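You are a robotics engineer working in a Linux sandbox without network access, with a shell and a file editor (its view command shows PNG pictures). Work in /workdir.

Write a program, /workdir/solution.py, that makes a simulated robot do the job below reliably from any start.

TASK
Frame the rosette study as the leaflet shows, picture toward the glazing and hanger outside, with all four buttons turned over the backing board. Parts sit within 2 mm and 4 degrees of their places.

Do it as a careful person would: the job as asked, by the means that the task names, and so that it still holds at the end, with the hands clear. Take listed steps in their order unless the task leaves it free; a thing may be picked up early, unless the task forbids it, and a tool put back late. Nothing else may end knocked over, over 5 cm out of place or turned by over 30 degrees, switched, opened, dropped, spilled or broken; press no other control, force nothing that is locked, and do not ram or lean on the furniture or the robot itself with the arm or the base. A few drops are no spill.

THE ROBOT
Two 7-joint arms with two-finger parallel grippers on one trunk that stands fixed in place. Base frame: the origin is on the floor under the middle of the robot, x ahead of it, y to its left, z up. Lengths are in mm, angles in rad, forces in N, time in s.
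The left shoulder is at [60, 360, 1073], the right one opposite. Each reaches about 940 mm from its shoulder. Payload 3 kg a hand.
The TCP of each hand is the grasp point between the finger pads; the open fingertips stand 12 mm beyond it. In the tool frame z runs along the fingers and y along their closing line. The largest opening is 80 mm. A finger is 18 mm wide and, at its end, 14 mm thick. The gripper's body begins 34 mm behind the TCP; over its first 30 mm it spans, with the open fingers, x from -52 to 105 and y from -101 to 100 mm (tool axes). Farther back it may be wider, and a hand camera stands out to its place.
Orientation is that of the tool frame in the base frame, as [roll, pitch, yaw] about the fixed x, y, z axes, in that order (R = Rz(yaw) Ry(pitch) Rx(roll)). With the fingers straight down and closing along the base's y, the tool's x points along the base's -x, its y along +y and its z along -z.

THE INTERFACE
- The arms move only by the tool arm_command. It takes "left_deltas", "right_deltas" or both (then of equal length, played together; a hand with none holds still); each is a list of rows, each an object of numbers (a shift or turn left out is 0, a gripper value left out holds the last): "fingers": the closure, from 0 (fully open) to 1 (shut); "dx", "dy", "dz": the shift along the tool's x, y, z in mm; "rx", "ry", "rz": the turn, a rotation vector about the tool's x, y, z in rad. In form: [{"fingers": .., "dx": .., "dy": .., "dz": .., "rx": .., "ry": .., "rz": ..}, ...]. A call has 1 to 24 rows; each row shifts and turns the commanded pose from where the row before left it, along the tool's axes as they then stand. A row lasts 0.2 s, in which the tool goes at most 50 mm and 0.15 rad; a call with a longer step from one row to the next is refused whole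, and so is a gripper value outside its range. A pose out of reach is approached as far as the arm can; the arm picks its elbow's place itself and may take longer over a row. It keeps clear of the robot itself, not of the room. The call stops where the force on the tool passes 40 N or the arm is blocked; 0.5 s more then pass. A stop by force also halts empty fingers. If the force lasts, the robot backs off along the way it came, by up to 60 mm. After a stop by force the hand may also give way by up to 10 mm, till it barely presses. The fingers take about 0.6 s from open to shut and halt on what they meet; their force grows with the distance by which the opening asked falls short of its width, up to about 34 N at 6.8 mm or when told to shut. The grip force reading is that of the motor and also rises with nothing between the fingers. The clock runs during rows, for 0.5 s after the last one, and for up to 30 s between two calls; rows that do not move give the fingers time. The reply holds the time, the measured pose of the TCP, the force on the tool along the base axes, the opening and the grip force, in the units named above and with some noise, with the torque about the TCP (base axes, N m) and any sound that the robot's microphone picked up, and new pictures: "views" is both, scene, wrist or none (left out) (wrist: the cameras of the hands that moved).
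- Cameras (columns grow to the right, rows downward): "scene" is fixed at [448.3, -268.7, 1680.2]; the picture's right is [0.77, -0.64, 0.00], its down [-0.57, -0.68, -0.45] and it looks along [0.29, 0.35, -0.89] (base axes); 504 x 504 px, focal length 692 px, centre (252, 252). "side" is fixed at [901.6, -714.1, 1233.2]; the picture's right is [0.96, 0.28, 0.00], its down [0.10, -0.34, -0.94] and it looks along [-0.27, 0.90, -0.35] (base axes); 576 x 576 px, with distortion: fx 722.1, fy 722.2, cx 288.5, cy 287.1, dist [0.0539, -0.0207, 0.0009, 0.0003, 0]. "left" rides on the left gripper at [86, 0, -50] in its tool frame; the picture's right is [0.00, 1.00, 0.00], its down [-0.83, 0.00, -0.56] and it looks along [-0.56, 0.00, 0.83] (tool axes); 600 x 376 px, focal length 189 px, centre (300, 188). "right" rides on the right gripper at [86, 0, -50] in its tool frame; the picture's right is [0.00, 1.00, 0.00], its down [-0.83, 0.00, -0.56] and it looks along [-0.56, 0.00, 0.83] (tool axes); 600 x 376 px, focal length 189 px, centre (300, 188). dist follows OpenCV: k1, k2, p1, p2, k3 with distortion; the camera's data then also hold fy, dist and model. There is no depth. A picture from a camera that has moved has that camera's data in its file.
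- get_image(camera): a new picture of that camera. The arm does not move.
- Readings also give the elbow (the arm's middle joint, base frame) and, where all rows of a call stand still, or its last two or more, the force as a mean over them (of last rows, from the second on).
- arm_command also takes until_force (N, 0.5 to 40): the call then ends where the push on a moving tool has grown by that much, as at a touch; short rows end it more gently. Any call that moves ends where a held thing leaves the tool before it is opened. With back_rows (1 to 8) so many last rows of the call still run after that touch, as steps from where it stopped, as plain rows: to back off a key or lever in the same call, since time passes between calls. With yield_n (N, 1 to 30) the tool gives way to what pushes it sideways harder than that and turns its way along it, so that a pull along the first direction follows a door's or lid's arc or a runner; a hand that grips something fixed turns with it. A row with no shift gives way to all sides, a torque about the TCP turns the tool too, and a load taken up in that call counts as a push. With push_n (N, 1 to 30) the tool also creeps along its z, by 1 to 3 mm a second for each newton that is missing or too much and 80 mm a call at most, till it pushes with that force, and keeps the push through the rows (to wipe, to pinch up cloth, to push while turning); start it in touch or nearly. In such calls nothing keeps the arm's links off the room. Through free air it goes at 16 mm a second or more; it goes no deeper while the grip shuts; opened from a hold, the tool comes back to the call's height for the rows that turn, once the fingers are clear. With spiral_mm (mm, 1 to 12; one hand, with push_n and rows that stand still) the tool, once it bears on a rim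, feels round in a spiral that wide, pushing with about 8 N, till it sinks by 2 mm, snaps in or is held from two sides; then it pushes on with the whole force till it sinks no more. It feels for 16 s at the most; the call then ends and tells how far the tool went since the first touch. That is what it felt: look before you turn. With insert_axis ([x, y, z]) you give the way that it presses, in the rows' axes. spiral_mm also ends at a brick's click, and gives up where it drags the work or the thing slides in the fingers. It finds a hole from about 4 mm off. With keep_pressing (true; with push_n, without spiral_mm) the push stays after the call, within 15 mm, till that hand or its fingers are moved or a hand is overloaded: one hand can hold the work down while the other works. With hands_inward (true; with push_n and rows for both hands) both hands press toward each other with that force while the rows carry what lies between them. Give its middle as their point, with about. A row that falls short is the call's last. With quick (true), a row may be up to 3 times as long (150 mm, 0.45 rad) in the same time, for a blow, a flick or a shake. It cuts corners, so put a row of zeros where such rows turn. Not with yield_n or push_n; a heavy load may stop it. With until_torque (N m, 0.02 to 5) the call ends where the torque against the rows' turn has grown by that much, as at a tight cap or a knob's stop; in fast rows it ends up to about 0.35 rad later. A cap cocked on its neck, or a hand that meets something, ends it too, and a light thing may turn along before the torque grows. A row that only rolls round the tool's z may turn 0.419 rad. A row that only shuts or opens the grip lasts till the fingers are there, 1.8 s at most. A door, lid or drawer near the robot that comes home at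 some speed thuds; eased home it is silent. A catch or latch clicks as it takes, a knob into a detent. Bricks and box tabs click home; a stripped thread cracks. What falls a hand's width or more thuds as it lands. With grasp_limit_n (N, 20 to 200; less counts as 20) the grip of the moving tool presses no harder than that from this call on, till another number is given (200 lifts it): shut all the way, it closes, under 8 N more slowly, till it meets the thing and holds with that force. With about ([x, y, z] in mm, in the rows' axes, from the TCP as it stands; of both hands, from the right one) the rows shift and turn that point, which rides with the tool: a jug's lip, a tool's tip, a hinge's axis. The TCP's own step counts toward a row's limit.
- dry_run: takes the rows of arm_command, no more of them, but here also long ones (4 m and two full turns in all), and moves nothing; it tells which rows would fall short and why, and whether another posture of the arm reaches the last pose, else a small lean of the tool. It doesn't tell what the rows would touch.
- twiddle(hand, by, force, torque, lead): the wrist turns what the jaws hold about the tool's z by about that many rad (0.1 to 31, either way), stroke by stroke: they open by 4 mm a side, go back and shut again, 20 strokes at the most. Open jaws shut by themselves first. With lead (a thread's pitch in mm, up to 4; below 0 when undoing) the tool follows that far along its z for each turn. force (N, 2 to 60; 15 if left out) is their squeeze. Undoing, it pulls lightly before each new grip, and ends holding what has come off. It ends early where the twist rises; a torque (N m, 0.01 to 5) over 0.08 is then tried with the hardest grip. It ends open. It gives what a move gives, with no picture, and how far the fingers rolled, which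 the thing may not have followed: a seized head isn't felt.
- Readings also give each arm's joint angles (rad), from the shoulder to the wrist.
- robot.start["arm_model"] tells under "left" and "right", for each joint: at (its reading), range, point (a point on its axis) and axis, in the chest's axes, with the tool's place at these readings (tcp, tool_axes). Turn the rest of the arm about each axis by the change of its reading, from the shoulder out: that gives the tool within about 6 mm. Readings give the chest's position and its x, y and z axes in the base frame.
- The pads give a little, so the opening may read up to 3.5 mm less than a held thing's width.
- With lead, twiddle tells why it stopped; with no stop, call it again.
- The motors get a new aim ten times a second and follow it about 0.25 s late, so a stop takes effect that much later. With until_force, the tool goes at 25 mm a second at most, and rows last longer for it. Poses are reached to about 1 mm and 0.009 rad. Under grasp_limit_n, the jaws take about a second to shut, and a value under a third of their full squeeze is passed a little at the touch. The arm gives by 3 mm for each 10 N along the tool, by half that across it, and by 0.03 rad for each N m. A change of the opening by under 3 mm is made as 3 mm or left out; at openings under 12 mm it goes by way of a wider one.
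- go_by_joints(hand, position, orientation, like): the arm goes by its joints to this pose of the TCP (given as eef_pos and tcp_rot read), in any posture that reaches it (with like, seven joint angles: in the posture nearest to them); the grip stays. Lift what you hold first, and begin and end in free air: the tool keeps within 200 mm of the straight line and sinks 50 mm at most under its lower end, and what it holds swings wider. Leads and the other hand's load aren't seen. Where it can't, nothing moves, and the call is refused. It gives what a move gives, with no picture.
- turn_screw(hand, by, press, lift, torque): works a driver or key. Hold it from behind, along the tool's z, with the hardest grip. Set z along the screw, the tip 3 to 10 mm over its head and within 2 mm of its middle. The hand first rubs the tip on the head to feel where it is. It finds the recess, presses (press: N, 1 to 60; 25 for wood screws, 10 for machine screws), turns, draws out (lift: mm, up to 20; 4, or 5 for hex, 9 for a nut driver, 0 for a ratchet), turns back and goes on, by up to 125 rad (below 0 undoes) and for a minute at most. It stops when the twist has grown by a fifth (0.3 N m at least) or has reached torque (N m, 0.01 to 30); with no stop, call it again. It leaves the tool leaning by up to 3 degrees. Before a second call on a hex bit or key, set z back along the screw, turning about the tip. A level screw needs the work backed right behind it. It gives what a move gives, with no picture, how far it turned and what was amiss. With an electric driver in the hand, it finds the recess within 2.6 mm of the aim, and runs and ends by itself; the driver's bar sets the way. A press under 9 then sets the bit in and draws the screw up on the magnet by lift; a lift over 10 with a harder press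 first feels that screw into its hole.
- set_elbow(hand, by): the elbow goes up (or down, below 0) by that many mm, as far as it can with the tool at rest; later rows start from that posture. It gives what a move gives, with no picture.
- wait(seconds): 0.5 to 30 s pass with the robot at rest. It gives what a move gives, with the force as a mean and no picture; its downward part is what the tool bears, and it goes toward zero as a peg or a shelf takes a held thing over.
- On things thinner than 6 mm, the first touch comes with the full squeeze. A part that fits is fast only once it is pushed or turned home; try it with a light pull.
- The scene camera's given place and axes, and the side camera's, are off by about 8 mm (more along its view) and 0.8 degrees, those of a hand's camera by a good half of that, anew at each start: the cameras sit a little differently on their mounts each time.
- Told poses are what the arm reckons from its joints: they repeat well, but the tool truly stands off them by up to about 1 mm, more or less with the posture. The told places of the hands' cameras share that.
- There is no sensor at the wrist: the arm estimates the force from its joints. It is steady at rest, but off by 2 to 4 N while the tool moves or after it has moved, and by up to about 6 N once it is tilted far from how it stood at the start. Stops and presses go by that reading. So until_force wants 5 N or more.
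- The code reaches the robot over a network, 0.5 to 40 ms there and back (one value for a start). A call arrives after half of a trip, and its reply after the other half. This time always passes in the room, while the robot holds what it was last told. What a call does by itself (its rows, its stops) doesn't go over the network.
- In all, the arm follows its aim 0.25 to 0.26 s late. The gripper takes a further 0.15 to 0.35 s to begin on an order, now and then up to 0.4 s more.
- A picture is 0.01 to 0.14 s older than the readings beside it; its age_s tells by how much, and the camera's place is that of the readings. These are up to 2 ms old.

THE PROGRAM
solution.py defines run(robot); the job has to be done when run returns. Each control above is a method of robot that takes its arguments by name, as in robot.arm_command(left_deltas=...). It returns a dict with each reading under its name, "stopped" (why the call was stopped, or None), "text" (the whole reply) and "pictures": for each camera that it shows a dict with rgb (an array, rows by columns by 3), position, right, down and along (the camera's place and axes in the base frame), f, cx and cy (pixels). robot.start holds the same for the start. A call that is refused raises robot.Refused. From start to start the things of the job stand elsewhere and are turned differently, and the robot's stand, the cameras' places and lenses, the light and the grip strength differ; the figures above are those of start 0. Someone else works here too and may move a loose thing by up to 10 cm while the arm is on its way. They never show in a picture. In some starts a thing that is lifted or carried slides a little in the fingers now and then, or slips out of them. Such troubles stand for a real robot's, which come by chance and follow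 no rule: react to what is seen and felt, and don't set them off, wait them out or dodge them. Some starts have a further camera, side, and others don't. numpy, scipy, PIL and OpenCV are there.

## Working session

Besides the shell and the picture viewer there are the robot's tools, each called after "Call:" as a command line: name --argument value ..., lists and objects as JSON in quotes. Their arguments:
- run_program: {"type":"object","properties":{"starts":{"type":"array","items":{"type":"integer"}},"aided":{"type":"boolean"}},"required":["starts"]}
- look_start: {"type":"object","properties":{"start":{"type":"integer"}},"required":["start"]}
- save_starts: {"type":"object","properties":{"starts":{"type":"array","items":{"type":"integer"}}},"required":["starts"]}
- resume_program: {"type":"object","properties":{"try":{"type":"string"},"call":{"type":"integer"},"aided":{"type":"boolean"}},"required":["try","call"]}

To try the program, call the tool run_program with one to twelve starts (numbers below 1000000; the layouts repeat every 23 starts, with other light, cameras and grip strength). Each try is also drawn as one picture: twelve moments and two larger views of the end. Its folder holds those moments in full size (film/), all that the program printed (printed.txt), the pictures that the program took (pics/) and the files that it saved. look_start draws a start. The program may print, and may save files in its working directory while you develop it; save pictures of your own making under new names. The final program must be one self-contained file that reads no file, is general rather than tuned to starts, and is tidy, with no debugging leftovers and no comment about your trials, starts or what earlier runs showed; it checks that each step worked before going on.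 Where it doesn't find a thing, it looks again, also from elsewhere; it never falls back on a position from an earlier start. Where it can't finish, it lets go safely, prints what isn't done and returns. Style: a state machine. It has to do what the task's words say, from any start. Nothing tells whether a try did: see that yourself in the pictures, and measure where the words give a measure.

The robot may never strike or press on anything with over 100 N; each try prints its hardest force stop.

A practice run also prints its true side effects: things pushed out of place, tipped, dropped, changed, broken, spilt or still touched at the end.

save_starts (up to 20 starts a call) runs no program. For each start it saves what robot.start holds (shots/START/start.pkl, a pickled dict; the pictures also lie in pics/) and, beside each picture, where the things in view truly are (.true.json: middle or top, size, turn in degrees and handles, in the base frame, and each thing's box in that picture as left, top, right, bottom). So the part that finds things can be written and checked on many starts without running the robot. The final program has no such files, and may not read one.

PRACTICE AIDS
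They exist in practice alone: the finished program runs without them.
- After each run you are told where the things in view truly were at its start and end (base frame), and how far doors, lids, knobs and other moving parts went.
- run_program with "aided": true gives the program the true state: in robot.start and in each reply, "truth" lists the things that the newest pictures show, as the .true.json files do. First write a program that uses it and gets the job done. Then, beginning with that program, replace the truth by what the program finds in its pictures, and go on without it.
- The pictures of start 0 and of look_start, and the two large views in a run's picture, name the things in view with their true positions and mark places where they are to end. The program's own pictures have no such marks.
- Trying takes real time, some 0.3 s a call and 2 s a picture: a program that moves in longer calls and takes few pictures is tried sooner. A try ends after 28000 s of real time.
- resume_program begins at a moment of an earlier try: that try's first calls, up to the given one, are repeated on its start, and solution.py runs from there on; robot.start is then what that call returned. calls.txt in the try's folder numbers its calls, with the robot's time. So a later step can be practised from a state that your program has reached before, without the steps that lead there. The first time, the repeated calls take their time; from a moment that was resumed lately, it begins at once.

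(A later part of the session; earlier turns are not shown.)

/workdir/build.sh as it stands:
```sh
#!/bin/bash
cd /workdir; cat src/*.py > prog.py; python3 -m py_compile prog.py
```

```bash
cd /workdir && ./build.sh; sed -n 1,520p prog.py
```

```text
"""Frame the rosette study: pane, mount, study and backing board, then the four buttons.

A hand takes each sheet from the rack by its top edge and stands it in the frame's rebate.  The fingers
open, the hand's camera checks how the sheet leans there, and it is lowered on one finger like a lid.
Each button is pinched by its fin, pressed down and twisted over the board.  A rack or frame that is
out of reach or hemmed in is first drawn aside, and the rack is put back at the end.

Lengths are in mm, angles in degrees, and poses are 4 x 4 matrices in the base frame.
"""
import itertools
from collections import Counter
from contextlib import contextmanager, suppress
from dataclasses import dataclass, field, replace
from enum import Enum, auto

import cv2
import numpy as np
from scipy.optimize import least_squares
from scipy.spatial.transform import Rotation


# ---------------------------------------------------------------------------------------- geometry

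def shift(x=0.0, y=0.0, z=0.0):
    pose = np.eye(4)
    pose[:3, 3] = x, y, z
    return pose


def turn(x=0.0, y=0.0, z=0.0):
    """The turn by a rotation vector."""
    pose = np.eye(4)
    pose[:3, :3] = cv2.Rodrigues(np.radians([float(x), float(y), float(z)]))[0]
    return pose


def nudge(six):
    return shift(*six[:3]) @ turn(*six[3:6])


def inverse(pose):
    return np.linalg.inv(pose)


def apply(pose, points):
    return np.asarray(points, float) @ pose[:3, :3].T + pose[:3, 3]


def spot(pose):
    return pose[:3, 3]


def turn_of(pose):
    return np.degrees(Rotation.from_matrix(pose[:3, :3]).as_rotvec())


def heading(vector):
    return np.degrees(np.arctan2(vector[1], vector[0]))


def lean_of(pose):
    """How far the pose's y leans from the upright toward its z."""
    return np.degrees(np.arctan2(-pose[2, 2], pose[2, 1]))


def wrap(angle, period=360):
    return (angle + period / 2) % period - period / 2


def length(vectors):
    return np.linalg.norm(vectors, axis=-1)


def unit(vectors):
    return vectors / np.maximum(length(vectors), 1e-9)[..., None]


def apart(a, b, lever=100.0):
    """How far two poses differ, with their turn counted at the end of a lever."""
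    return length(spot(a) - spot(b)) + lever * np.radians(length(turn_of(inverse(a) @ b)))


def grid(xs, ys, zs):
    return np.stack(np.meshgrid(xs, ys, zs, indexing="ij"), -1).reshape(-1, 3).astype(float)


def rectangle(half_x, half_y, z):
    """The four sides (+x, +y, -x, -y) of a level rectangle, counter-clockwise."""
    corners = np.array([[half_x, -half_y, z], [half_x, half_y, z], [-half_x, half_y, z], [-half_x, -half_y, z]])
    return np.stack([corners, np.roll(corners, -1, 0)], 1).astype(float)


class Boxes:
    """A solid made of oriented boxes."""

    def __init__(self, centres, axes, halves):
        self.centres, self.axes, self.halves = centres, axes, halves

    @classmethod
    def of(cls, *spans):
        """Each span is (x from, x to, y from, y to, z from, z to)."""
        spans = np.array(spans, float).reshape(-1, 3, 2)
        return cls(spans.mean(2), np.tile(np.eye(3), (len(spans), 1, 1)), np.ptp(spans, axis=2) / 2)

    @classmethod
    def beam(cls, start, end, radius):
        z = unit(end - start)
        x = unit(np.cross(z, np.eye(3)[np.argmin(abs(z))]))
        halves = [[radius, radius, length(end - start) / 2 + radius / 2]]
        return cls((start + end)[None] / 2, np.stack([x, np.cross(z, x), z], 1)[None], np.array(halves))

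    def __add__(self, other):
        return Boxes(np.vstack([self.centres, other.centres]), np.vstack([self.axes, other.axes]),
                     np.vstack([self.halves, other.halves]))

    def at(self, pose):
        return Boxes(apply(pose, self.centres), pose[:3, :3] @ self.axes, self.halves)

    def grown(self, margin):
        return Boxes(self.centres, self.axes, self.halves + margin)

    def corners(self):
        local = grid((-1, 1), (-1, 1), (-1, 1))[None] * self.halves[:, None]
        return (self.centres[:, None] + local @ self.axes.transpose(0, 2, 1)).reshape(-1, 3)

    def gap(self, other, enough=100.0):
        """A lower bound of the distance to another solid (separating axes); negative where they overlap."""
        offsets = other.centres[None] - self.centres[:, None]
        i, j = np.nonzero(length(offsets) - length(self.halves)[:, None] - length(other.halves) < enough)
        if not len(i):
            return enough
        mine, theirs = self.axes[i].transpose(0, 2, 1), other.axes[j].transpose(0, 2, 1)
        crossed = unit(np.cross(mine[:, :, None], theirs[:, None]).reshape(-1, 9, 3) + 1e-6)
        lines = np.concatenate([mine, theirs, crossed], 1)
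        gaps = (abs(lines @ offsets[i, j, :, None]) - abs(lines @ self.axes[i]) @ self.halves[i, :, None]
                - abs(lines @ other.axes[j]) @ other.halves[j, :, None])
        return min(enough, gaps.max(1).min())

    def hides(self, eye, points):
        """Which points lie behind this solid as seen from the eye."""
        start = (eye - self.centres)[:, None] @ self.axes
        ray = (points - eye) @ self.axes + 1e-9
        halves = self.halves[:, None] - 0.2
        a, b = (-halves - start) / ray, (halves - start) / ray
        enter, leave = np.minimum(a, b).max(2), np.maximum(a, b).min(2)
        return ((enter < leave) & (enter > 0) & (enter < 1)).any(0)

    def outline(self, eye):
        """The longer edges that show from the eye: silhouettes, and creases between broad faces."""
        lines = []
        for centre, axes, half in zip(self.centres, self.axes, self.halves):
            seen_from = (eye - centre) @ axes
            for k in np.nonzero(half > 6)[0]:
                others = [(k + 1) % 3, (k + 2) % 3]
                for signs in itertools.product((-1, 1), repeat=2):
                    faces = np.sum(signs * seen_from[others] > half[others])
                    if faces == 1 or (faces == 2 and half[others].min() > 5):
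                        middle = centre + axes[:, others] @ (signs * half[others])
                        lines.append([middle - axes[:, k] * half[k], middle + axes[:, k] * half[k]])
        return np.array(lines).reshape(-1, 2, 3)


NOTHING = Boxes.of()


# ------------------------------------------------------------------------------------------ things

TABLE_Z = 760.0
TABLE = Boxes.of((0, 2000, -1500, 1500, 0, TABLE_Z))


@dataclass(frozen=True)
class Sheet:
    """Axes of a sheet: x along its long side, y up as it stands in the rack, z out of its front.

    Its marked face, with the picture or the hanger, is 1 for the front and -1 for the rear.
    """
    name: str
    thickness: float
    colour: str
    slot: float
    lean: float
    border: float = 0.0
    marked_face: int = 0

    def solid(self):
        x, y, z, b = SHEET_X, SHEET_Y, self.thickness / 2, self.border
        if not b:
            return Boxes.of((-x, x, -y, y, -z, z))
        return Boxes.of((-x, x, y - b, y, -z, z), (-x, x, -y, b - y, -z, z),
                        (x - b, x, -y, y, -z, z), (-x, b - x, -y, y, -z, z))

    def edges(self, eye):
        """The edges of the face toward the eye, and those of the other face that show."""
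        outward = np.array([eye[0], eye[1], -eye[0], -eye[1]])
        lines = []
        for inset in {0, self.border}:
            sides = rectangle(SHEET_X - inset, SHEET_Y - inset, np.sign(eye[2]) * self.thickness / 2)
            lines += [sides, sides[(outward + inset > [SHEET_X, SHEET_Y] * 2) != bool(inset)] * [1, 1, -1]]
        return np.vstack(lines)

    def racked(self):
        """Its pose in the rack's axes."""
        return shift(0, self.slot, RACK_FLOOR) @ turn(x=90 - self.lean) @ shift(y=SHEET_Y)

    def oriented(self, view, pose, last):
        """Of the four poses with the same outline, one that shows the marks rightly and has turned least."""
        def likelihood(twin):
            patch = apply(twin, grid(range(-24, 25, 4), range(22, 39, 2), [0]))
            _, green, blue = sample(view.rgb, view.project(patch)).T + 4
            faces_eye = self.marked_face * apply(inverse(twin), spot(view.pose))[2] > 0
            return faces_eye * np.sign(np.log(green / blue).std() - 0.07) + 0.2 * np.sum(twin[:3, :3] * last[:3, :3])

        return max((pose @ turn(x=over) @ turn(z=around) for over in (0, 180) for around in (0, 180)), key=likelihood)

    def margin_spots(self):
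        """Points along the plain margin of both faces."""
        faces = (-self.thickness / 2, self.thickness / 2)
        return np.vstack([grid(range(-66, 67, 12), (-46, 46), faces), grid((-68, 68), range(-36, 37, 12), faces)])


SHEET_X, SHEET_Y = 75.0, 53.0
PANE = Sheet("glazing pane", 2.0, "clear", slot=-62, lean=2.7)
MOUNT = Sheet("window mount", 2.5, "blue", slot=-26, lean=4.6, border=17)
STUDY = Sheet("rosette study", 1.8, "pale", slot=10, lean=2.8, marked_face=1)
BACKING = Sheet("backing board", 3.0, "brown", slot=46, lean=2.7, marked_face=-1)
SHEETS = (PANE, MOUNT, STUDY, BACKING)

RACK_FLOOR, RACK_BLOCK_X, RACK_BLOCK_TOP = 8.0, 40.0, 33.0
RACK_BLOCKS = grid((-RACK_BLOCK_X, RACK_BLOCK_X), (-73, -44, -8, 28, 62), [RACK_BLOCK_TOP])
FRAME_X, FRAME_Y, FRAME_HEIGHT = 102.0, 80.0, 18.0
REBATE_X, REBATE_Y, REBATE_DEPTH, LEDGE = 76.0, 54.0, 10.7, 6.0
BUTTONS = [turn(z=90 * k) @ shift(x=(88, 66)[k % 2]) @ turn(z=90) for k in range(4)]
BUTTON_SPOTS = grid((7, 12, 17), (-1.5, 1.5), [2.5])
FIN = Boxes.of((6.5, 20, -1.5, 1.5, 0, 10.5))
FIN_RADIUS, BUTTON_TURN = 13.0, 90.0


class Thing:
    """Something that stands on the table.  Its pose is None until it has been seen."""
    name = ""
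    height = TABLE_Z
    symmetry = 360
    pose = None

    def solid(self):
        raise NotImplementedError

    def likely_poses(self, view, around, radius):
        raise NotImplementedError

    def patches(self):
        """Pairs of a colour and the points that have it."""
        raise NotImplementedError

    def edges(self, eye):
        """The edges to fit, and for each whether it is known to be darker on its left."""
        lines = self.solid().outline(eye)
        return lines, np.zeros(len(lines), bool)

    def placed(self):
        return NOTHING if self.pose is None else self.solid().at(self.pose)

    def levelled(self, pose):
        return shift(*spot(pose)[:2], self.height) @ turn(z=heading(pose[:, 0]))

    def unflipped(self, pose, like=None):
        """Of the poses that look the same, the one nearest to another (its present one, if none is given)."""
        like = next(known for known in (like, self.pose, pose) if known is not None)
        return min((pose @ turn(z=yaw) for yaw in range(0, 360, self.symmetry)), key=lambda twin: apart(twin, like))

    @contextmanager
    def supposed_at(self, pose):
        actual, self.pose = self.pose, pose
        try:
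            yield
        finally:
            self.pose = actual


class Frame(Thing):
    """The frame, face down; its origin is the middle of its back."""
    name = "picture frame"
    height = TABLE_Z + FRAME_HEIGHT
    symmetry = 180
    half_size, handle_width = (FRAME_X, FRAME_Y), 3.0

    def __init__(self):
        self.sheets, self.way_round = [], None
        self.turned = [0.0] * 4

    @contextmanager
    def supposed_with(self, sheet):
        self.sheets.append(sheet)
        try:
            yield
        finally:
            self.sheets.pop()

    def depth(self):
        """What is left of the rebate's depth."""
        return REBATE_DEPTH - sum(sheet.thickness for sheet in self.sheets)

    def solid(self):
        spans = []
        for x, y, top in ((REBATE_X + 0.8, REBATE_Y + 0.8, 0), (REBATE_X - LEDGE, REBATE_Y - LEDGE, -REBATE_DEPTH)):
            for side in (-1, 1):
                spans.append((side * x, side * FRAME_X, -FRAME_Y, FRAME_Y, -FRAME_HEIGHT, top))
                spans.append((-FRAME_X, FRAME_X, side * y, side * FRAME_Y, -FRAME_HEIGHT, top))
        return sum((FIN.at(pose) for pose in self.button_poses()), Boxes.of(*spans))

    def likely_poses(self, view, around, radius):
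        return poses_by_colour(self, view, around, radius, cell=3.0)

    def edges(self, eye):
        outward = np.array([eye[0], eye[1], -eye[0], -eye[1]])
        slope = (outward - [REBATE_X, REBATE_Y] * 2) / eye[2]
        flanks = outward > [FRAME_X, FRAME_Y] * 2
        rims = rectangle(FRAME_X - 0.2, FRAME_Y - 0.2, 0)
        walls = rectangle(REBATE_X + 0.1, REBATE_Y + 0.1, -0.8)
        shaded = np.vstack([walls[slope * self.depth() < -1.0], rims[flanks, ::-1],
                            rectangle(FRAME_X - 0.2, FRAME_Y - 0.2, -FRAME_HEIGHT)[flanks]])
        plain = [rims[~flanks], walls[slope * self.depth() > 1.0]] + [self.button_edges(eye)] * 3
        if MOUNT not in self.sheets:
            plain.append(rectangle(REBATE_X - LEDGE + 0.5, REBATE_Y - LEDGE + 0.5, -FRAME_HEIGHT)[slope < -0.1])
        lines = np.vstack([shaded] + plain)
        return lines, np.arange(len(lines)) < len(shaded)

    def button_edges(self, eye):
        lines = []
        for pose, side in itertools.product(self.button_poses(), (-1, 1)):
            z = 1.5 if side * apply(inverse(pose), eye)[1] > 4.5 else 2.6
            lines.append(apply(pose, [[-3, side * 4.7, z], [19, side * 3.85, z]]))
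        return np.array(lines)

    def patches(self):
        rim = np.vstack([grid((-90, -70, -50, -35, 35, 50, 70, 90), (-68, 68), [0]),
                         grid((-90, 90), (-50, -35, 35, 50), [0])])
        return [("dark", rim), ("brass", np.vstack([apply(pose, BUTTON_SPOTS) for pose in self.button_poses()]))]

    def shows_top_sheet(self, view):
        """Whether the rebate has the colour of the sheet that went in last."""
        points = apply(self.pose, grid(range(-60, 61, 12), (-44, 44), [-self.depth()]))
        right = view.has_colour(points[view.shows(points, self.placed())], self.sheets[-1].colour)
        return right.sum() > 0.7 * len(right)

    def button_poses(self):
        return [button @ turn(z=angle) for button, angle in zip(BUTTONS, self.turned)]

    def read_buttons(self, view):
        """Correct the angles of buttons that plainly point elsewhere; tells whether there are any."""
        before, angles = list(self.turned), np.arange(-40, 140, 2)
        for index, button in enumerate(BUTTONS):
            arc = np.array([spot(self.pose @ button @ turn(z=angle) @ shift(17, 0, 2.5)) for angle in angles])
            tips = arc + [0, 0, 6]
            brass = view.has_colour(arc, "brass") & view.has_colour(tips, "brass")
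            if view.shows(arc).all() and brass.any() and abs(np.median(angles[brass]) - before[index]) > 12:
                self.turned[index] = np.median(angles[brass])
        return self.turned != before

    def open_buttons(self):
        return [index for index, angle in enumerate(self.turned) if abs(angle - BUTTON_TURN) > 2]

    def pinch(self, index, side, angle):
        """The tool's pose when it holds a button's fin at that angle; side is 0 or 180."""
        return BUTTONS[index] @ turn(z=angle) @ shift(FIN_RADIUS, 0, 16.5) @ turn(z=side) @ DOWN

    def handles(self):
        return [self.pinch(index, side, angle) for index, angle in enumerate(self.turned) for side in (0, 180)]


class Rack(Thing):
    """The rack, with the poses of the sheets that stand in it; its y points to its back plate."""
    name = "framing rack"
    half_size, handle_width = (65, 82), 16.0

    def __init__(self):
        self.sheets = {sheet: sheet.racked() for sheet in SHEETS}

    def take_back(self, sheet, pose):
        """Count the sheet as racked again if it stands somewhere in its slot; tells whether it does."""
        local = inverse(self.pose) @ pose
        place = shift(x=local[0, 3]) @ replace(sheet, lean=np.clip(-lean_of(local), -5, 5)).racked()
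        if apart(local, place, lever=50) < 10:
            self.sheets[sheet] = place
        return sheet in self.sheets

    def body(self):
        cuts = [-82] + [sheet.slot + side * (sheet.thickness / 2 + 0.8) for sheet in SHEETS for side in (-1, 1)] + [76]
        blocks = [(x - 8, x + 8, near, far, RACK_FLOOR, RACK_BLOCK_TOP)
                  for x in (-RACK_BLOCK_X, RACK_BLOCK_X) for near, far in zip(cuts[::2], cuts[1::2])]
        return Boxes.of((-65, 65, -82, 82, 0, RACK_FLOOR), (-65, 65, 76, 82, 0, 75), *blocks)

    def solid(self):
        return sum((sheet.solid().at(place) for sheet, place in self.sheets.items()), self.body())

    def likely_poses(self, view, around, radius):
        return poses_by_edges(self, view, around, radius, cell=4.0)

    def landmarks(self):
        """Level edges along its x or y."""
        tops = [apply(place, grid((-SHEET_X, SHEET_X), [SHEET_Y], [0])).round() for place in self.sheets.values()]
        rows = [[[x + side, -82, RACK_BLOCK_TOP], [x + side, 0, RACK_BLOCK_TOP]]
                for x in (-RACK_BLOCK_X, RACK_BLOCK_X) for side in (-8, 8)]
        return np.array(tops * 2 + rows + [[[-65, 79, 75], [65, 79, 75]]] + list(rectangle(65, 82, 6)[[0, 2, 3]]))

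    def patches(self):
        return [("brown", RACK_BLOCKS)] + [(sheet.colour, apply(place, sheet.margin_spots()))
                                           for sheet, place in self.sheets.items() if sheet is not PANE]

    def handles(self):
        return [shift(*block) @ turn(z=90) @ DOWN @ turn(y=tilt) @ shift(z=1)
                for block in RACK_BLOCKS[RACK_BLOCKS[:, 1] < 0] for tilt in (0, -15, -30)]


class Fallen(Thing):
    """A sheet that is neither in the rack, the fingers nor the frame; its pose is None while there is none.

    Its beds are the lines on which its two long edges would come to rest.
    """
    sheet, beds = None, ()

    def solid(self):
        return self.sheet.solid()

    def twins(self):
        """Its pose and, if its faces are alike, the same turned over."""
        return [self.pose] + [self.pose @ turn(x=180)] * (not self.sheet.marked_face)


class Leaflet(Thing):
    """The leaflet on its easel; its origin is the middle of its foot, and it leans along y."""
    name = "leaflet"
    BOARD = shift(z=1) @ turn(x=60)

    def solid(self):
        return Boxes.of((-211, 211, 3.5, 305, -2, 0)).at(self.BOARD)

    def likely_poses(self, view, around, radius):
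        return poses_by_colour(self, view, around, radius, cell=10.0)

    def patches(self):
        paper = np.vstack([grid(range(-195, 196, 26), (16, 157, 240), [0]), grid((-100, 0), (50, 110), [0])])
        drawings = np.vstack([grid((125, 150, 175), (55, 70, 85), [0]), grid((35, 50, 65), [70], [0])])
        table = grid(range(-195, 196, 26), [-16], [0])
        return [("pale", apply(self.BOARD, paper)), ("brown", apply(self.BOARD, drawings)), ("brown", table)]


# ------------------------------------------------------------------------------------------ vision

EDGE_FLOOR = 0.035
FOUND, GONE = 0.55, 0.4
DEPTH_STEPS = np.array([-16, -8, 0, 8, 16])


class View:
    """A picture, its camera's pose with the doubt in it, and the parts of the robot that stand in its way."""
    CHANNELS = np.array([[1 / 3, 1 / 3, 1 / 3], [1.2, -1.2, 0], [0, 0.9, -0.9]], np.float32)

    def __init__(self, camera, picture, mounting, blockers):
        self.camera, self.blockers = camera, blockers
        self.rgb = cv2.GaussianBlur(np.asarray(picture["rgb"], np.float32), (0, 0), 0.5)
        self.tones = self.rgb @ self.CHANNELS.T
        self.told = shift(*picture["position"])
        axes = np.column_stack([picture["right"], picture["down"], picture["along"]])
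        self.told[:3, :3] = Rotation.from_matrix(axes).as_matrix()
        self.focal = picture["f"]
        self.centre = np.array([picture["cx"], picture["cy"]]) - 0.5
        self.mount(mounting)

    def mount(self, mounting):
        """The mounting tells how the camera truly sits; it is None where that isn't known."""
        self.pose, self.doubt = (self.told, 1.0) if mounting is None else (self.told @ mounting, 0.02)

    def pixels(self, local):
        """The pixels of points given in the camera's axes."""
        return self.centre + self.focal * local[..., :2] / np.maximum(local[..., 2:], 1.0)

    def project(self, points):
        return self.pixels(apply(inverse(self.pose), points))

    def on_level(self, pixels, z):
        """Where the rays of pixels meet a level plane; far away for those that miss it."""
        rays = np.column_stack([(pixels - self.centre) / self.focal, np.ones(len(pixels))]) @ self.pose[:3, :3].T
        reach = (z - self.pose[2, 3]) / (rays[:, 2] + 1e-9)
        return spot(self.pose)[:2] + rays[:, :2] * np.where(reach > 0, reach, 1e6)[:, None]

    def shows(self, points, solid=NOTHING):
        pixels = self.project(points)
        inside = ((pixels > 4) & (pixels < np.array(self.rgb.shape[1::-1]) - [5, 14])).all(1)
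        return inside & ~(self.blockers + solid).hides(spot(self.pose), points)

    def has_colour(self, points, colour):
        return self.is_colour(sample(self.rgb, self.project(points)), colour)

    def is_colour(self, rgb, colour):
        red, green, blue = np.moveaxis(rgb, -1, 0) + 4
        level = np.median(self.tones[::6, ::6, 0])
        if colour == "clear":
            return red < 1.14 * green
        if colour == "blue":
            return blue > 1.12 * red
        if colour == "pale":
            return (red < 1.35 * blue) & (blue < 1.25 * red) & (green > 0.55 * level)
        if colour in ("brown", "wood"):
            return red > (1.25 if colour == "brown" else 1.6) * blue
        if colour == "brass":
            return green > 1.85 * blue
        return (green < 1.3 * level) & (green < 1.33 * blue) & (red > 1.05 * green)

    def profiles(self, pixels, along, offsets):
        """The steps of tone across edges, relative to the brightness there: (edge, offset, channel)."""
        across = along[:, ::-1] * [1, -1]
        reach = np.arange(offsets[0] - 0.5, offsets[-1] + 0.6, 0.5)
        where = (pixels[:, None, None] + reach[:, None, None] * across[:, None, None]
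                 + np.arange(-2, 3)[:, None] * along[:, None, None])
        tones = sample(self.tones, where).mean(2)
        return (tones[:, 2:] - tones[:, :-2]) / (tones[..., :1].mean(1, keepdims=True) + 15), across

    def edge_pixels(self):
```

```bash
cd /workdir && sed -n 520,1080p prog.py
```

```text
    def edge_pixels(self):
        """All edge pixels and their directions."""
        tones = cv2.GaussianBlur(self.tones, (0, 0), 0.7)
        level = cv2.blur(tones[..., 0], (7, 7))[..., None] + 15
        gx, gy = (cv2.Sobel(tones, cv2.CV_32F, *order) / 8 / level for order in ((1, 0), (0, 1)))
        xx, yy, xy = (cv2.blur((a * b).sum(2), (3, 3)) for a, b in ((gx, gx), (gy, gy), (gx, gy)))
        angle = 0.5 * np.arctan2(2 * xy, xx - yy)
        strength = 1000 * np.sqrt((gx ** 2 + gy ** 2).sum(2))
        ridges = cv2.Canny((strength * np.cos(angle)).astype(np.int16), (strength * np.sin(angle)).astype(np.int16),
                           20, 40, L2gradient=True)
        rows, columns = np.nonzero(ridges)
        angle = angle[rows, columns]
        return np.column_stack([columns, rows]).astype(float), np.column_stack([-np.sin(angle), np.cos(angle)])


def sample(image, pixels):
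    count = pixels.size // 2
    block = np.resize(np.clip(pixels, -10, 5000).astype(np.float32), (count // 256 + 1, 256, 2))
    values = cv2.remap(image, block, None, cv2.INTER_CUBIC, borderMode=cv2.BORDER_REPLICATE)
    return values.reshape(-1, 3)[:count].reshape(pixels.shape[:-1] + (3,))


class Trace:
    """Points along those edges of one model that one view shows."""

    def __init__(self, view, pose, lines, shaded, hidden_by, spacing=5.0):
        counts = np.maximum(length(lines[:, 1] - lines[:, 0]) // spacing, 2).astype(int) - 1
        line = np.repeat(np.arange(len(lines)), counts)
        share = ((np.cumsum(counts)[line] - np.arange(len(line))) / (counts[line] + 1))[:, None]
        points = lines[line, 0] * (1 - share) + lines[line, 1] * share
        shown = view.shows(apply(pose, points), hidden_by)
        self.view, self.points, self.line = view, points[shown], line[shown]
        self.directions = unit(lines[:, 1] - lines[:, 0])[self.line]
        self.shaded = shaded[self.line]

    def steps(self, local, offsets):
        """The points' pixels for a pose in the camera's axes, the steps of tone there, and the normals."""
        pixels = self.view.pixels(apply(local, self.points))
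        along = unit(self.view.pixels(apply(local, self.points + self.directions)) - pixels)
        return (pixels, *self.view.profiles(pixels, along, offsets))

    def match(self, local, reach):
        """Find the likeliest edge within reach pixels of each point."""
        offsets = np.arange(-reach - 0.5, reach + 0.6, 0.5)
        pixels, steps, self.across = self.steps(local, offsets)
        strength = np.where(self.shaded[:, None] & (steps[..., 0] > 0), 0, length(steps))
        before, peak, after = strength[:, :-2], strength[:, 1:-1], strength[:, 2:]
        merit = np.sqrt(np.minimum(peak, 0.25)) * np.exp(-(offsets[1:-1] / reach) ** 2)
        merit *= (peak >= before) & (peak > after) & (peak > EDGE_FLOOR)
        best = np.arange(len(pixels)), merit.argmax(1)
        bend = np.minimum(before[best] - 2 * peak[best] + after[best], -1e-6)
        self.miss = offsets[1:-1][best[1]] + np.clip(0.25 * (before[best] - after[best]) / bend, -0.3, 0.3)
        self.found = pixels + self.miss[:, None] * self.across
        pixels_per_mm = self.view.focal / apply(local, self.points)[:, 2]
        self.weight = np.minimum(peak[best] / 0.1, 1) * (merit[best] > 0) * 2 / (1 + pixels_per_mm ** 2)

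    def misses(self, local):
        return ((self.view.pixels(apply(local, self.points)) - self.found) * self.across).sum(1)

    def hits(self, local, tolerance):
        """From 0 to 1 for each point, how near it lies to an edge."""
        self.match(local, np.ceil(tolerance))
        return (self.weight > 0) * np.maximum(0, 1 - (self.miss / tolerance) ** 2)


def fit(traces, local_poses, spread, reaches):
    """The parameters, zero give or take spread, for which local_poses lays each trace on its picture's edges."""
    spread = np.asarray(spread, float)
    scaled = np.zeros(len(spread))

    def misses(values):
        return np.concatenate([trace.misses(pose) for trace, pose in zip(traces, local_poses(values * spread))])

    for reach in reaches:
        for trace, pose in zip(traces, local_poses(scaled * spread)):
            trace.match(pose, reach)
        miss = misses(scaled)
        slopes = np.column_stack([(misses(scaled + step) - miss) / 0.01 for step in 0.01 * np.eye(len(spread))])
        change = np.zeros(len(spread))
        for _ in range(5):
            weight = np.concatenate([trace.weight for trace in traces])
            weight = weight / (1 + ((miss + slopes @ change) / (0.25 * reach)) ** 2)
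            change = -np.linalg.solve((slopes.T * weight) @ slopes + np.eye(len(spread)),
                                      (slopes.T * weight) @ miss + scaled)
        scaled += change
    return scaled * spread


def trace_thing(thing, view, pose, others):
    lines, shaded = thing.edges(apply(inverse(pose), spot(view.pose)))
    return Trace(view, pose, lines, shaded, thing.solid().at(pose) + others)


def trace_sheet(sheet, view, pose, others):
    lines = sheet.edges(apply(inverse(pose), spot(view.pose)))
    return Trace(view, pose, lines, np.zeros(len(lines), bool), others, spacing=3)


def agreement(thing, view, pose, others, tolerance=1.8, unseen=0.0):
    """From 0 to 1, how well the picture's edges and colours bear out the thing; unseen counts for hidden parts."""
    trace = trace_thing(thing, view, pose, others)
    hits = trace.hits(inverse(view.pose) @ pose, tolerance)
    lengthwise = abs(trace.directions[:, 0]) > 0.7
    edges = [(hits[part].sum() + 4 * unseen) / (part.sum() + 4) for part in (lengthwise, ~lengthwise)]
    hidden_by = thing.solid().at(pose) + others
    shares = []
    for colour, points in thing.patches():
        points = apply(pose, points)
        right = view.has_colour(points[view.shows(points, hidden_by)], colour)
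        shares.append((right.sum() + 1 + unseen) / (len(right) + 2))
    return np.sqrt(np.prod(edges)) * min(1.0, 0.15 + np.mean(shares))


def refine(thing, view, pose, others, stages=((8, 5), (3, 2, 1.5))):
    """Fit a thing that stands near the pose; gives the agreement and the pose in which it appears."""
    spread = (20, 20, *view.doubt * np.array([4, 0.3, 0.3]), 10)
    for reaches in stages:
        local = inverse(view.pose) @ pose
        pose = pose @ nudge(fit([trace_thing(thing, view, pose, others)], lambda p: [local @ nudge(p)], spread, reaches))
    return agreement(thing, view, pose, others), pose


def polish(thing, view, pose, others):
    """Fit again from all around the pose, in case one edge has been taken for its neighbour."""
    return best_of(refine(thing, view, pose @ shift(*step), others, [(3, 2, 1.5, 1.5)])
                   for step in grid((0, -3, 3), (0, -3, 3), [0]))


def best_of(results):
    return max(results, key=lambda result: result[0])


def poses_by_edges(thing, view, around, radius, cell):
    """Poses at which many of the thing's landmarks lie on edges that run the same way."""
    pixels, along = view.edge_pixels()
    lines = thing.landmarks()
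    levels = {}
    for z in set(lines[:, 0, 2]):
        places = view.on_level(pixels, thing.height + z)
        levels[z] = places - around[:2], unit(view.on_level(pixels + 0.2 * along, thing.height + z) - places)
    inner = int(radius / cell)
    outer = inner + int(abs(lines[..., :2]).max() / cell) + 2
    peaks = []
    for yaw in range(0, thing.symmetry, 3):
        axes = turn(z=yaw)[:2, :2]
        marks, votes = {}, 0
        for start, end in lines:
            axis, z = int(abs(end[1] - start[1]) > 1), start[2]
            if (axis, z) not in marks:
                places, ways = levels[z]
                cells = np.rint(places[abs(ways @ axes[:, 1 - axis]) < 0.2] @ axes / cell)
                cells = cells[(abs(cells) <= outer).all(1)].astype(int) + outer
                mark = np.zeros((2 * outer + 1,) * 2, np.float32)
                mark[cells[:, 1], cells[:, 0]] = 1
                marks[axis, z] = (cv2.dilate(mark, np.ones((3, 3))) + cv2.dilate(mark, np.ones((3, 1) if axis else (1, 3))))
            span = int(length(end - start) / cell) | 1
            sums = cv2.boxFilter(marks[axis, z], -1, (1, span) if axis else (span, 1), normalize=False)
            x, y = np.rint((start + end)[:2] / 2 / cell).astype(int) + outer
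            votes = votes + sums[y - inner:y + inner + 1, x - inner:x + inner + 1]
        for _ in range(4):
            _, top, _, (x, y) = cv2.minMaxLoc(votes)
            peaks.append((top, yaw, around[:2] + axes @ [x - inner, y - inner] * cell))
            cv2.circle(votes, (x, y), 5, 0, -1)
    return distinct_poses(thing, peaks)


def poses_by_colour(thing, view, around, radius, cell):
    """Poses at which many of the thing's patches have their colours."""
    inner = int(radius / cell)
    outer = inner + int(max(length(points[:, :2]).max() for _, points in thing.patches()) / cell) + 1
    steps = np.arange(-outer, outer + 1) * cell
    marks, peaks = {}, []
    for colour, points in thing.patches():
        for z in set(points[:, 2].round()):
            level = grid(around[0] + steps, around[1] + steps, [thing.height + z])
            marks[colour, z] = (view.shows(level) * (view.has_colour(level, colour) - 0.7)).reshape(len(steps), -1)
    for yaw in range(0, thing.symmetry, 4):
        votes = 0
        for colour, points in thing.patches():
            cells = np.rint(apply(turn(z=yaw), points)[:, :2] / cell).astype(int) + outer
            for (x, y), z in zip(cells, points[:, 2].round()):
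                votes = votes + marks[colour, z][x - inner:x + inner + 1, y - inner:y + inner + 1]
        _, top, _, (y, x) = cv2.minMaxLoc(votes)
        peaks.append((top, yaw, around[:2] + np.array([x - inner, y - inner]) * cell))
    return distinct_poses(thing, peaks)[:4]


def distinct_poses(thing, peaks, count=24):
    """The best of (votes, yaw, place), without near twins."""
    kept = []
    for _, yaw, place in sorted(peaks, key=lambda peak: -peak[0]):
        if len(kept) < count and all(length(place - p) > 18 or 8 < abs(yaw - y) < thing.symmetry - 8 for y, p in kept):
            kept.append((yaw, place))
    return [shift(*place, thing.height) @ turn(z=yaw) for yaw, place in kept]


def search(thing, view, around, radius, others):
    """Look for a thing anywhere within the radius; gives the agreement and the pose."""
    poses = [shift(*nearer * unit(spot(view.pose) - spot(pose))) @ pose
             for pose in thing.likely_poses(view, around, radius) for nearer in set(np.rint(view.doubt * DEPTH_STEPS))]
    poses.sort(key=lambda pose: -agreement(thing, view, pose, others, tolerance=4))
    return best_of(refine(thing, view, pose, others) for pose in poses[:6])


def find_sheet(sheet, view, guesses, others):
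    """Fit a sheet whose foot is as high as in one of the guesses; gives how well its edges show, and its pose."""
    def fitted(pose):
        foot = shift(*apply(pose, [0, -SHEET_Y, 0])) @ turn(z=heading(pose[:, 0]))
        local, rest = inverse(view.pose) @ foot, inverse(foot) @ pose
        trace = trace_sheet(sheet, view, pose, others)
        change = nudge(fit([trace], lambda p: [local @ nudge(p) @ rest], (2, 2, 0.2, 3, 0.1, 1.5), (6, 4, 3, 2, 1.5)))
        hits = trace.hits(local @ change @ rest, 1.2)
        return hits.sum() / (len(hits) + 10), foot @ change @ rest

    _, rough = best_of(map(fitted, guesses))
    return best_of(fitted(rough @ shift(x)) for x in (0, -2.5, 2.5))


class SheetRating:
    """Rates many poses of a sheet at once by how near its outline runs to edges and how plain its margin is."""
    WAYS = 12
    OUTLINE = np.vstack([np.linspace(*side, 7, endpoint=False) for side in rectangle(SHEET_X, SHEET_Y, 0)])

    def __init__(self, sheet, view):
        pixels, along = view.edge_pixels()
        ways, distances = self.way_of(along), []
        for way in range(self.WAYS):
            blank = np.ones(view.rgb.shape[:2], np.uint8)
            blank[tuple(pixels[abs(wrap(ways - way, self.WAYS)) <= 1].astype(int).T[::-1])] = 0
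            distances.append(cv2.distanceTransform(blank, cv2.DIST_L2, 3))
        self.view, self.distances = view, np.array(distances)
        self.plain = view.is_colour(view.rgb, sheet.colour) * np.minimum(0.3 + self.distances.min(0) / 6, 1)

    def way_of(self, along):
        return np.rint(np.arctan2(along[..., 1], along[..., 0]) / np.pi * self.WAYS).astype(int) % self.WAYS

    def __call__(self, poses, tolerance):
        local = inverse(self.view.pose) @ poses
        points = np.vstack([self.OUTLINE, self.OUTLINE * [0.89, 0.84, 1]])
        outline, margin = np.split(self.view.pixels(points @ local[:, :3, :3].mT + local[:, None, :3, 3]), 2, 1)
        along = np.roll(outline, -1, 1) - outline
        pixels = np.rint([outline + along / 2, margin]).astype(int)
        kept = np.clip(pixels, 0, np.subtract(self.plain.shape[::-1], 1))
        (x, u), (y, v), (seen, margin_seen) = kept[..., 0], kept[..., 1], (kept == pixels).all(-1)
        near = seen / (1 + (self.distances[self.way_of(along), y, x] / tolerance) ** 2)
        return (near.mean(1) + 0.1) * ((margin_seen * self.plain[v, u]).mean(1) + 0.1)


def tumbled(sixes):
    """Poses from rows of a shift and a rotation vector."""
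    poses = np.tile(np.eye(4), (len(sixes), 1, 1))
    poses[:, :3, 3], poses[:, :3, :3] = sixes[:, :3], Rotation.from_rotvec(sixes[:, 3:], degrees=True).as_matrix()
    return poses


def fallen_poses(sheet, views, last):
    """Likely poses of a sheet that has fallen from its last one: the best of a random search, bred for a while."""
    ratings, random = [SheetRating(sheet, view) for view in views], np.random.default_rng(0)

    def rated(poses, tolerance):
        return np.prod([rating(poses, tolerance) for rating in ratings], 0)

    def scatter(count, *halves):
        return tumbled(random.triangular(-1, 0, 1, (count, 6)) * halves)

    poses = (shift(*spot(last)) @ turn(z=heading(last[:, 0])) @ scatter(30000, 150, 170, 0, 0, 25, 80)
             @ scatter(30000, 0, 0, 0, 130, 0, 0))
    poses[:, 2, 3] = TABLE_Z + random.uniform(0, RACK_BLOCK_TOP, 30000) + abs(poses[:, 2, :2]) @ [SHEET_X, SHEET_Y]
    scores = rated(poses, 8)
    for count, stride in ((400, 24), (300, 18), (200, 14), (150, 10), (100, 8), (80, 6), (60, 5), (50, 3)):
        steps = scatter(80, *[stride] * 3, *[stride * 0.7] * 3)
        steps[0] = np.eye(4)
        brood = poses[np.argsort(-scores)[:count], None] @ steps
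        scores = rated(brood.reshape(-1, 4, 4), 1.5 + stride / 5).reshape(count, -1)
        poses, scores = brood[range(count), scores.argmax(1)], scores.max(1)
    return poses[np.argsort(-scores)[:20]]


def fit_sheet(sheet, views, pose, others):
    """Fit a sheet freely to several views; gives how well its edges and colour show, and its pose."""
    for reaches in ((5, 3), (2, 1.5)):
        traces = [trace_sheet(sheet, view, pose, others) for view in views]
        locals_ = [inverse(view.pose) @ pose for view in views]
        pose = pose @ nudge(fit(traces, lambda p: [local @ nudge(p) for local in locals_], [4] * 6, reaches))
    hits = np.concatenate([trace.hits(inverse(trace.view.pose) @ pose, 1.8) for trace in traces])
    lengthwise = np.concatenate([abs(trace.directions[:, 0]) > 0.7 for trace in traces])
    edges = np.sqrt(np.prod([hits[part].sum() / (part.sum() + 15) for part in (lengthwise, ~lengthwise)]))
    spots = apply(pose, sheet.margin_spots())
    right = np.concatenate([view.has_colour(spots[view.shows(spots, others)], sheet.colour) for view in views])
    return edges * min(1, 0.2 + right.sum() / (len(right) + 1)), pose


def camera_mounting(frame, views, poses, others):
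    """How a hand's camera truly sits, and the frame's pose, from views that each gave a pose for the frame."""
    spread = np.array([5, 5, 8, 0.6, 0.6, 0.6, 10, 10, 3])
    corners = frame.solid().corners()[:32]

    def place(p):
        return frame.levelled(poses[0]) @ shift(*p[6:8]) @ turn(z=p[8])

    def local_poses(p):
        return [inverse(view.told @ nudge(p)) @ place(p) for view in views]

    def misses(p):
        pixels = [view.pixels(apply(local, corners)) - view.project(apply(pose, corners))
                  for view, local, pose in zip(views, local_poses(p), poses)]
        return np.concatenate([np.ravel(pixels), p / spread])

    rough = least_squares(misses, np.zeros(9), loss="soft_l1").x
    for view in views:
        view.mount(nudge(rough))
    traces = [trace_thing(frame, view, place(rough), others) for view in views]
    fine = rough + fit(traces, lambda p: local_poses(rough + p), spread, (3, 2, 1.5, 1.5))
    for view in views:
        view.mount(nudge(fine))
    return nudge(fine), place(fine)


# -------------------------------------------------------------------------------------------- arms

DOWN = turn(y=180)
FULL_OPENING, PRESS_OPENING, PICK_OPENING, HANDLE_PLAY = 80.0, 60.0, 20.0, 14.0
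FINGERTIP, UPPER_ARM, FOREARM = 12.4, 327.0, 393.0
ELBOW_UP = [0.0, -0.8, 0.0, 2.5, 0.0, 1.4, -0.8]
HAND = Boxes.of((-24, 24, -101, 101, -60, -34), (-34, 34, -103, 103, -110, -60), (-52, 0, -22, 22, -100, -36),
                (0, 100, -20, 20, -100, -42), (100, 118, -20, 20, -90, -52),
                (-75, 75, -75, 75, -165, -110), (-55, 55, -55, 55, -300, -165))
PALM = Boxes.of((-20, 20, -101, 101, -60, -36))
JAW_SWEEP = Boxes.of((-9, 9, -40, 40, -8, 12))
FAST, STEADY, GENTLE, CREEP = 200.0, 70.0, 30.0, 10.0
ROW_TIME, ROW_TURN, MOST_ROWS = 0.2, 8.0, 24
TOUCH_FORCE, TOUCH_DEPTH = 6.0, 3.0
CLEARANCE, MOST_LAG = 20.0, 10.0


class Trouble(Exception):
    """A step didn't work."""


def fingers(opening):
    spans = []
    for side in (-1, 1):
        face = side * opening / 2
        spans += [(-9, 9, face, face + side * 14, -8, 12), (-10, 10, face + side * 3, face + side * 20, -20, -8),
                  (-10, 10, face + side * 3, face + side * 27, -36, -20)]
    return Boxes.of(*spans)


def row(before, after):
    step = inverse(before) @ after
    return dict(zip(("dx", "dy", "dz", "rx", "ry", "rz"), [*spot(step).tolist(), *np.radians(turn_of(step)).tolist()]))


def rows_along(poses):
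    return [row(before, after) for before, after in zip(poses, poses[1:])]


def straight(start, end, stride):
    """Poses along the straight way, at most one row apart."""
    way, swing = spot(end) - spot(start), turn_of(inverse(start) @ end)
    count = int(max(length(way) / stride, length(swing) / ROW_TURN) - 1e-6) + 1
    return [shift(*way * share) @ start @ turn(*swing * share) for share in np.arange(1, count + 1) / count]


class Arm:
    """One arm, with the pose that it was last told (aim) and the true mounting of its camera."""

    def __init__(self, robot, side):
        self.robot, self.side, self.reply = robot, side, robot.start
        self.shoulder = np.add(robot.start["chest position"], robot.start["arm_model"][side]["point"][0])
        self.outward = np.sign(self.shoulder[1])
        self.parking = shift(*self.shoulder + [290, 170 * self.outward, 70]) @ turn(z=-50 * self.outward) @ DOWN
        self.aim = self.pose
        self.mounting = None
        self.load = NOTHING

    @property
    def pose(self):
        pose = shift(*self.reply[f"{self.side}_eef_pos"])
        pose[:3, :3] = Rotation.from_euler("xyz", self.reply[f"{self.side}_tcp_rot"]).as_matrix()
        return pose

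    @property
    def opening(self):
        return self.reply[f"{self.side}_opening"]

    def blockers(self, camera):
        if camera == self.side:
            return (fingers(self.opening).grown(1.5) + PALM).at(self.pose)
        elbow, wrist = np.array(self.reply[f"{self.side}_elbow"]), apply(self.pose, [0, 0, -210])
        return ((fingers(self.opening) + HAND).at(self.pose)
                + Boxes.beam(self.shoulder, elbow, 75) + Boxes.beam(elbow, wrist, 75))

    def easy_yaw(self, place):
        """The hand's yaw over this place with the wrist in the middle of its range."""
        return heading(place - self.shoulder) - 45 * self.outward

    def posture(self, pose):
        """A pose as place, lean about x and y, and the yaw by which the wrist gets there."""
        lean = unit(np.cross([0, 0, -1], pose[:3, 2])) * np.degrees(np.arccos(np.clip(-pose[2, 2], -1, 1)))
        middle = self.easy_yaw(spot(pose))
        return np.array([*spot(pose), *lean[:2], middle + wrap(heading(-(turn(*-lean) @ pose)[:, 0]) - middle)])

    def strain(self, pose):
        """0 for an easy pose, and 1 where the arm is nearly stretched or folded, or the wrist nearly at its end."""
        flange = apply(pose, [0, 0, -207]) - self.shoulder
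        along = flange @ pose[:3, 2]
        across = length(flange - along * pose[:3, 2]) - 88
        stretch = np.hypot(along, across)
        at_wrist = np.arccos(min(1.0, (stretch ** 2 + FOREARM ** 2 - UPPER_ARM ** 2) / (2 * stretch * FOREARM)))
        bend = np.degrees(np.arctan2(across, along) - at_wrist)
        twist = abs(self.posture(pose)[5] - self.easy_yaw(spot(pose)))
        return max(0.0, (stretch - 605) / 94, (290 - stretch) / 90, (38 - bend) / 42, (twist - 100) / 52)

    def reaches(self, poses):
        poses = [poses[i] for i in np.unique(np.linspace(0, len(poses) - 1, MOST_ROWS).round().astype(int))]
        rows = rows_along([self.aim] + poses)
        return "every row is in reach" in self.robot.dry_run(**{f"{self.side}_deltas": rows})["text"]

    def play(self, rows, **options):
        """Gives why the rows ended early, or None."""
        for first in range(0, len(rows), MOST_ROWS):
            self.reply = self.robot.arm_command(**{f"{self.side}_deltas": rows[first:first + MOST_ROWS]}, **options)
            if self.reply["stopped"] or "out of reach" in self.reply["text"]:
                self.aim = self.pose
                return self.reply["stopped"] or "out of reach"
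        return None

    def follow(self, poses, speed=STEADY):
        way = [self.aim]
        for pose in poses:
            way += straight(way[-1], pose, speed * ROW_TIME)
        self.aim = way[-1]
        why = self.play(rows_along(way) + [{}])
        if not why and apart(self.aim, self.pose) > MOST_LAG:
            why = self.play([{}] * 8)
        if why or apart(self.aim, self.pose) > MOST_LAG:
            self.aim = self.pose
            raise Trouble(why or f"the {self.side} hand fell short")

    def trim(self):
        """Make up for what friction has left the tool short of its aim."""
        for _ in range(2):
            if apart(self.aim, self.pose) > 0.7:
                self.play([row(self.pose, self.aim), {}])

    def touch(self, goal):
        """Creep toward the goal until the tool meets something; gives how far it stays short."""
        start = self.aim
        way = [start] + straight(start, goal, CREEP * ROW_TIME)
        stopped = self.play(rows_along(way), until_force=TOUCH_FORCE)
        back = unit(spot(start) - spot(goal))
        short = (spot(self.pose) - spot(goal)) @ back
        self.aim = shift(*back * short) @ goal if stopped else goal
        return short

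    def feel(self, pose, way, leeway):
        """How far before this pose the tool meets something; a touch sooner than the leeway is tried again."""
        for _ in range(3):
            early = self.touch(shift(*TOUCH_DEPTH * way) @ pose) - TOUCH_DEPTH
            if early < leeway:
                break
        return early

    def wipe(self, goal):
        """Creep to the goal while pressing lightly on what the fingertips touch."""
        self.play(rows_along([self.aim] + straight(self.aim, goal, CREEP * ROW_TIME)), push_n=TOUCH_FORCE)
        self.aim = self.pose

    def set_opening(self, *openings):
        self.play([{"fingers": 1 - opening / FULL_OPENING} for opening in openings])

    def holds(self, width):
        return max(0.5, width - 3.5) < self.opening < width + 2

    def grasp(self, width, what):
        self.set_opening(0)
        if not self.holds(width):
            raise Trouble(f"the fingers shut to {self.opening} mm, which isn't the {what}")

    def withdraw(self):
        """Let go of anything but a load, and back away from the table as far as the arm reaches."""
        if self.load is NOTHING and self.opening < PICK_OPENING:
            self.set_opening(self.opening + HANDLE_PLAY)
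        if self.pose[2, 3] < TABLE_Z + 190:
            with suppress(Trouble):
                self.follow([self.pose @ shift(z=-60)])

    def rise(self):
        """Go up over all things on the table, and in toward the shoulder if the arm is stretched."""
        out = (spot(self.aim) - self.shoulder)[:2]
        back = unit(out) * (np.clip(length(out), 380, 600) - length(out))
        up = max(0.0, self.parking[2, 3] - self.aim[2, 3])
        self.follow([shift(*back / 4, up / 2) @ self.aim, shift(*back, up) @ self.aim], FAST)

    def is_wound_up(self):
        return abs(self.reply[f"{self.side}_joint angles"][2]) > 1.8

    def unwind(self):
        """Go to the parking place by the joints, into the posture with the elbow up."""
        with suppress(Trouble):
            self.rise()
        if self.pose[2, 3] < self.parking[2, 3] - 130:
            raise Trouble(f"the {self.side} hand can't rise")
        angles = Rotation.from_matrix(self.parking[:3, :3]).as_euler("xyz")
        self.reply = self.robot.go_by_joints(hand=self.side, position=spot(self.parking).tolist(),
                                             orientation=angles.tolist(), like=ELBOW_UP)
        self.aim = self.pose if self.reply["stopped"] else self.parking

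    def routes(self, goal):
        """Ways to the goal, the lower first: straight or raised, turning on the way or last, or drawn inward."""
        start, end = self.posture(self.aim), self.posture(goal)
        corners = [[start, end]]
        detours = itertools.product((0, 20, 45, 90, 150, 230), (0, 25, 70, 160))
        for lift, back in sorted(detours, key=lambda detour: detour[0] + 1.5 * detour[1]):
            vias = np.array([start, end])
            vias[:, :2] += back * unit(self.shoulder[:2] - vias[:, :2])
            vias[:, 2] = max(vias[:, 2].max(), vias[:, 2].min() + lift)
            corners += [[start, *vias, end], [start, vias[0], np.r_[vias[1, :3], start[3:]], vias[1], end]]
        for points in corners:
            postures = []
                count = int(max(length((b - a)[:3]) / (FAST * ROW_TIME), length((b - a)[3:]) / (0.95 * ROW_TURN))) + 1
                postures += list(np.linspace(a, b, count + 1)[1:])
            yield [shift(*p[:3]) @ turn(p[3], p[4]) @ turn(z=p[5]) @ DOWN for p in postures]

    def free_route(self, goal, obstacles):
        body = HAND + fingers(self.opening) + self.load
        margin = min(body.at(end).gap(obstacles, CLEARANCE) for end in (self.aim, goal)) - 2
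        strain = max(self.strain(self.aim), self.strain(goal), 0.9) + 0.1
        for route in self.routes(goal):
            if all(body.at(pose).gap(obstacles, CLEARANCE) > margin and self.strain(pose) < strain for pose in route):
                if self.reaches(route):
                    return route
        return None

    def travel(self, goal, obstacles):
        """Go through free air, by way of a better posture if need be."""
        route = None if self.is_wound_up() else self.free_route(goal, obstacles)
        if not route:
            self.unwind()
            route = self.free_route(goal, obstacles)
        if not route:
            raise Trouble(f"the {self.side} hand has no free way")
        self.follow(route, FAST)


# ------------------------------------------------------------------------------------------- scene

SEARCH_RADIUS = 130.0


class TableMap:
    """Where pictures have shown the bare table top, and where the floor or something lying on it."""
    CELL, ORIGIN, SHAPE = 10, np.array([100, -900]), (100, 160)

    def __init__(self):
        self.points = grid(*map(range, self.SHAPE), [0]) * self.CELL + [*self.ORIGIN, TABLE_Z]
        self.evidence = np.zeros(self.SHAPE)

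    def add(self, view, solid):
```

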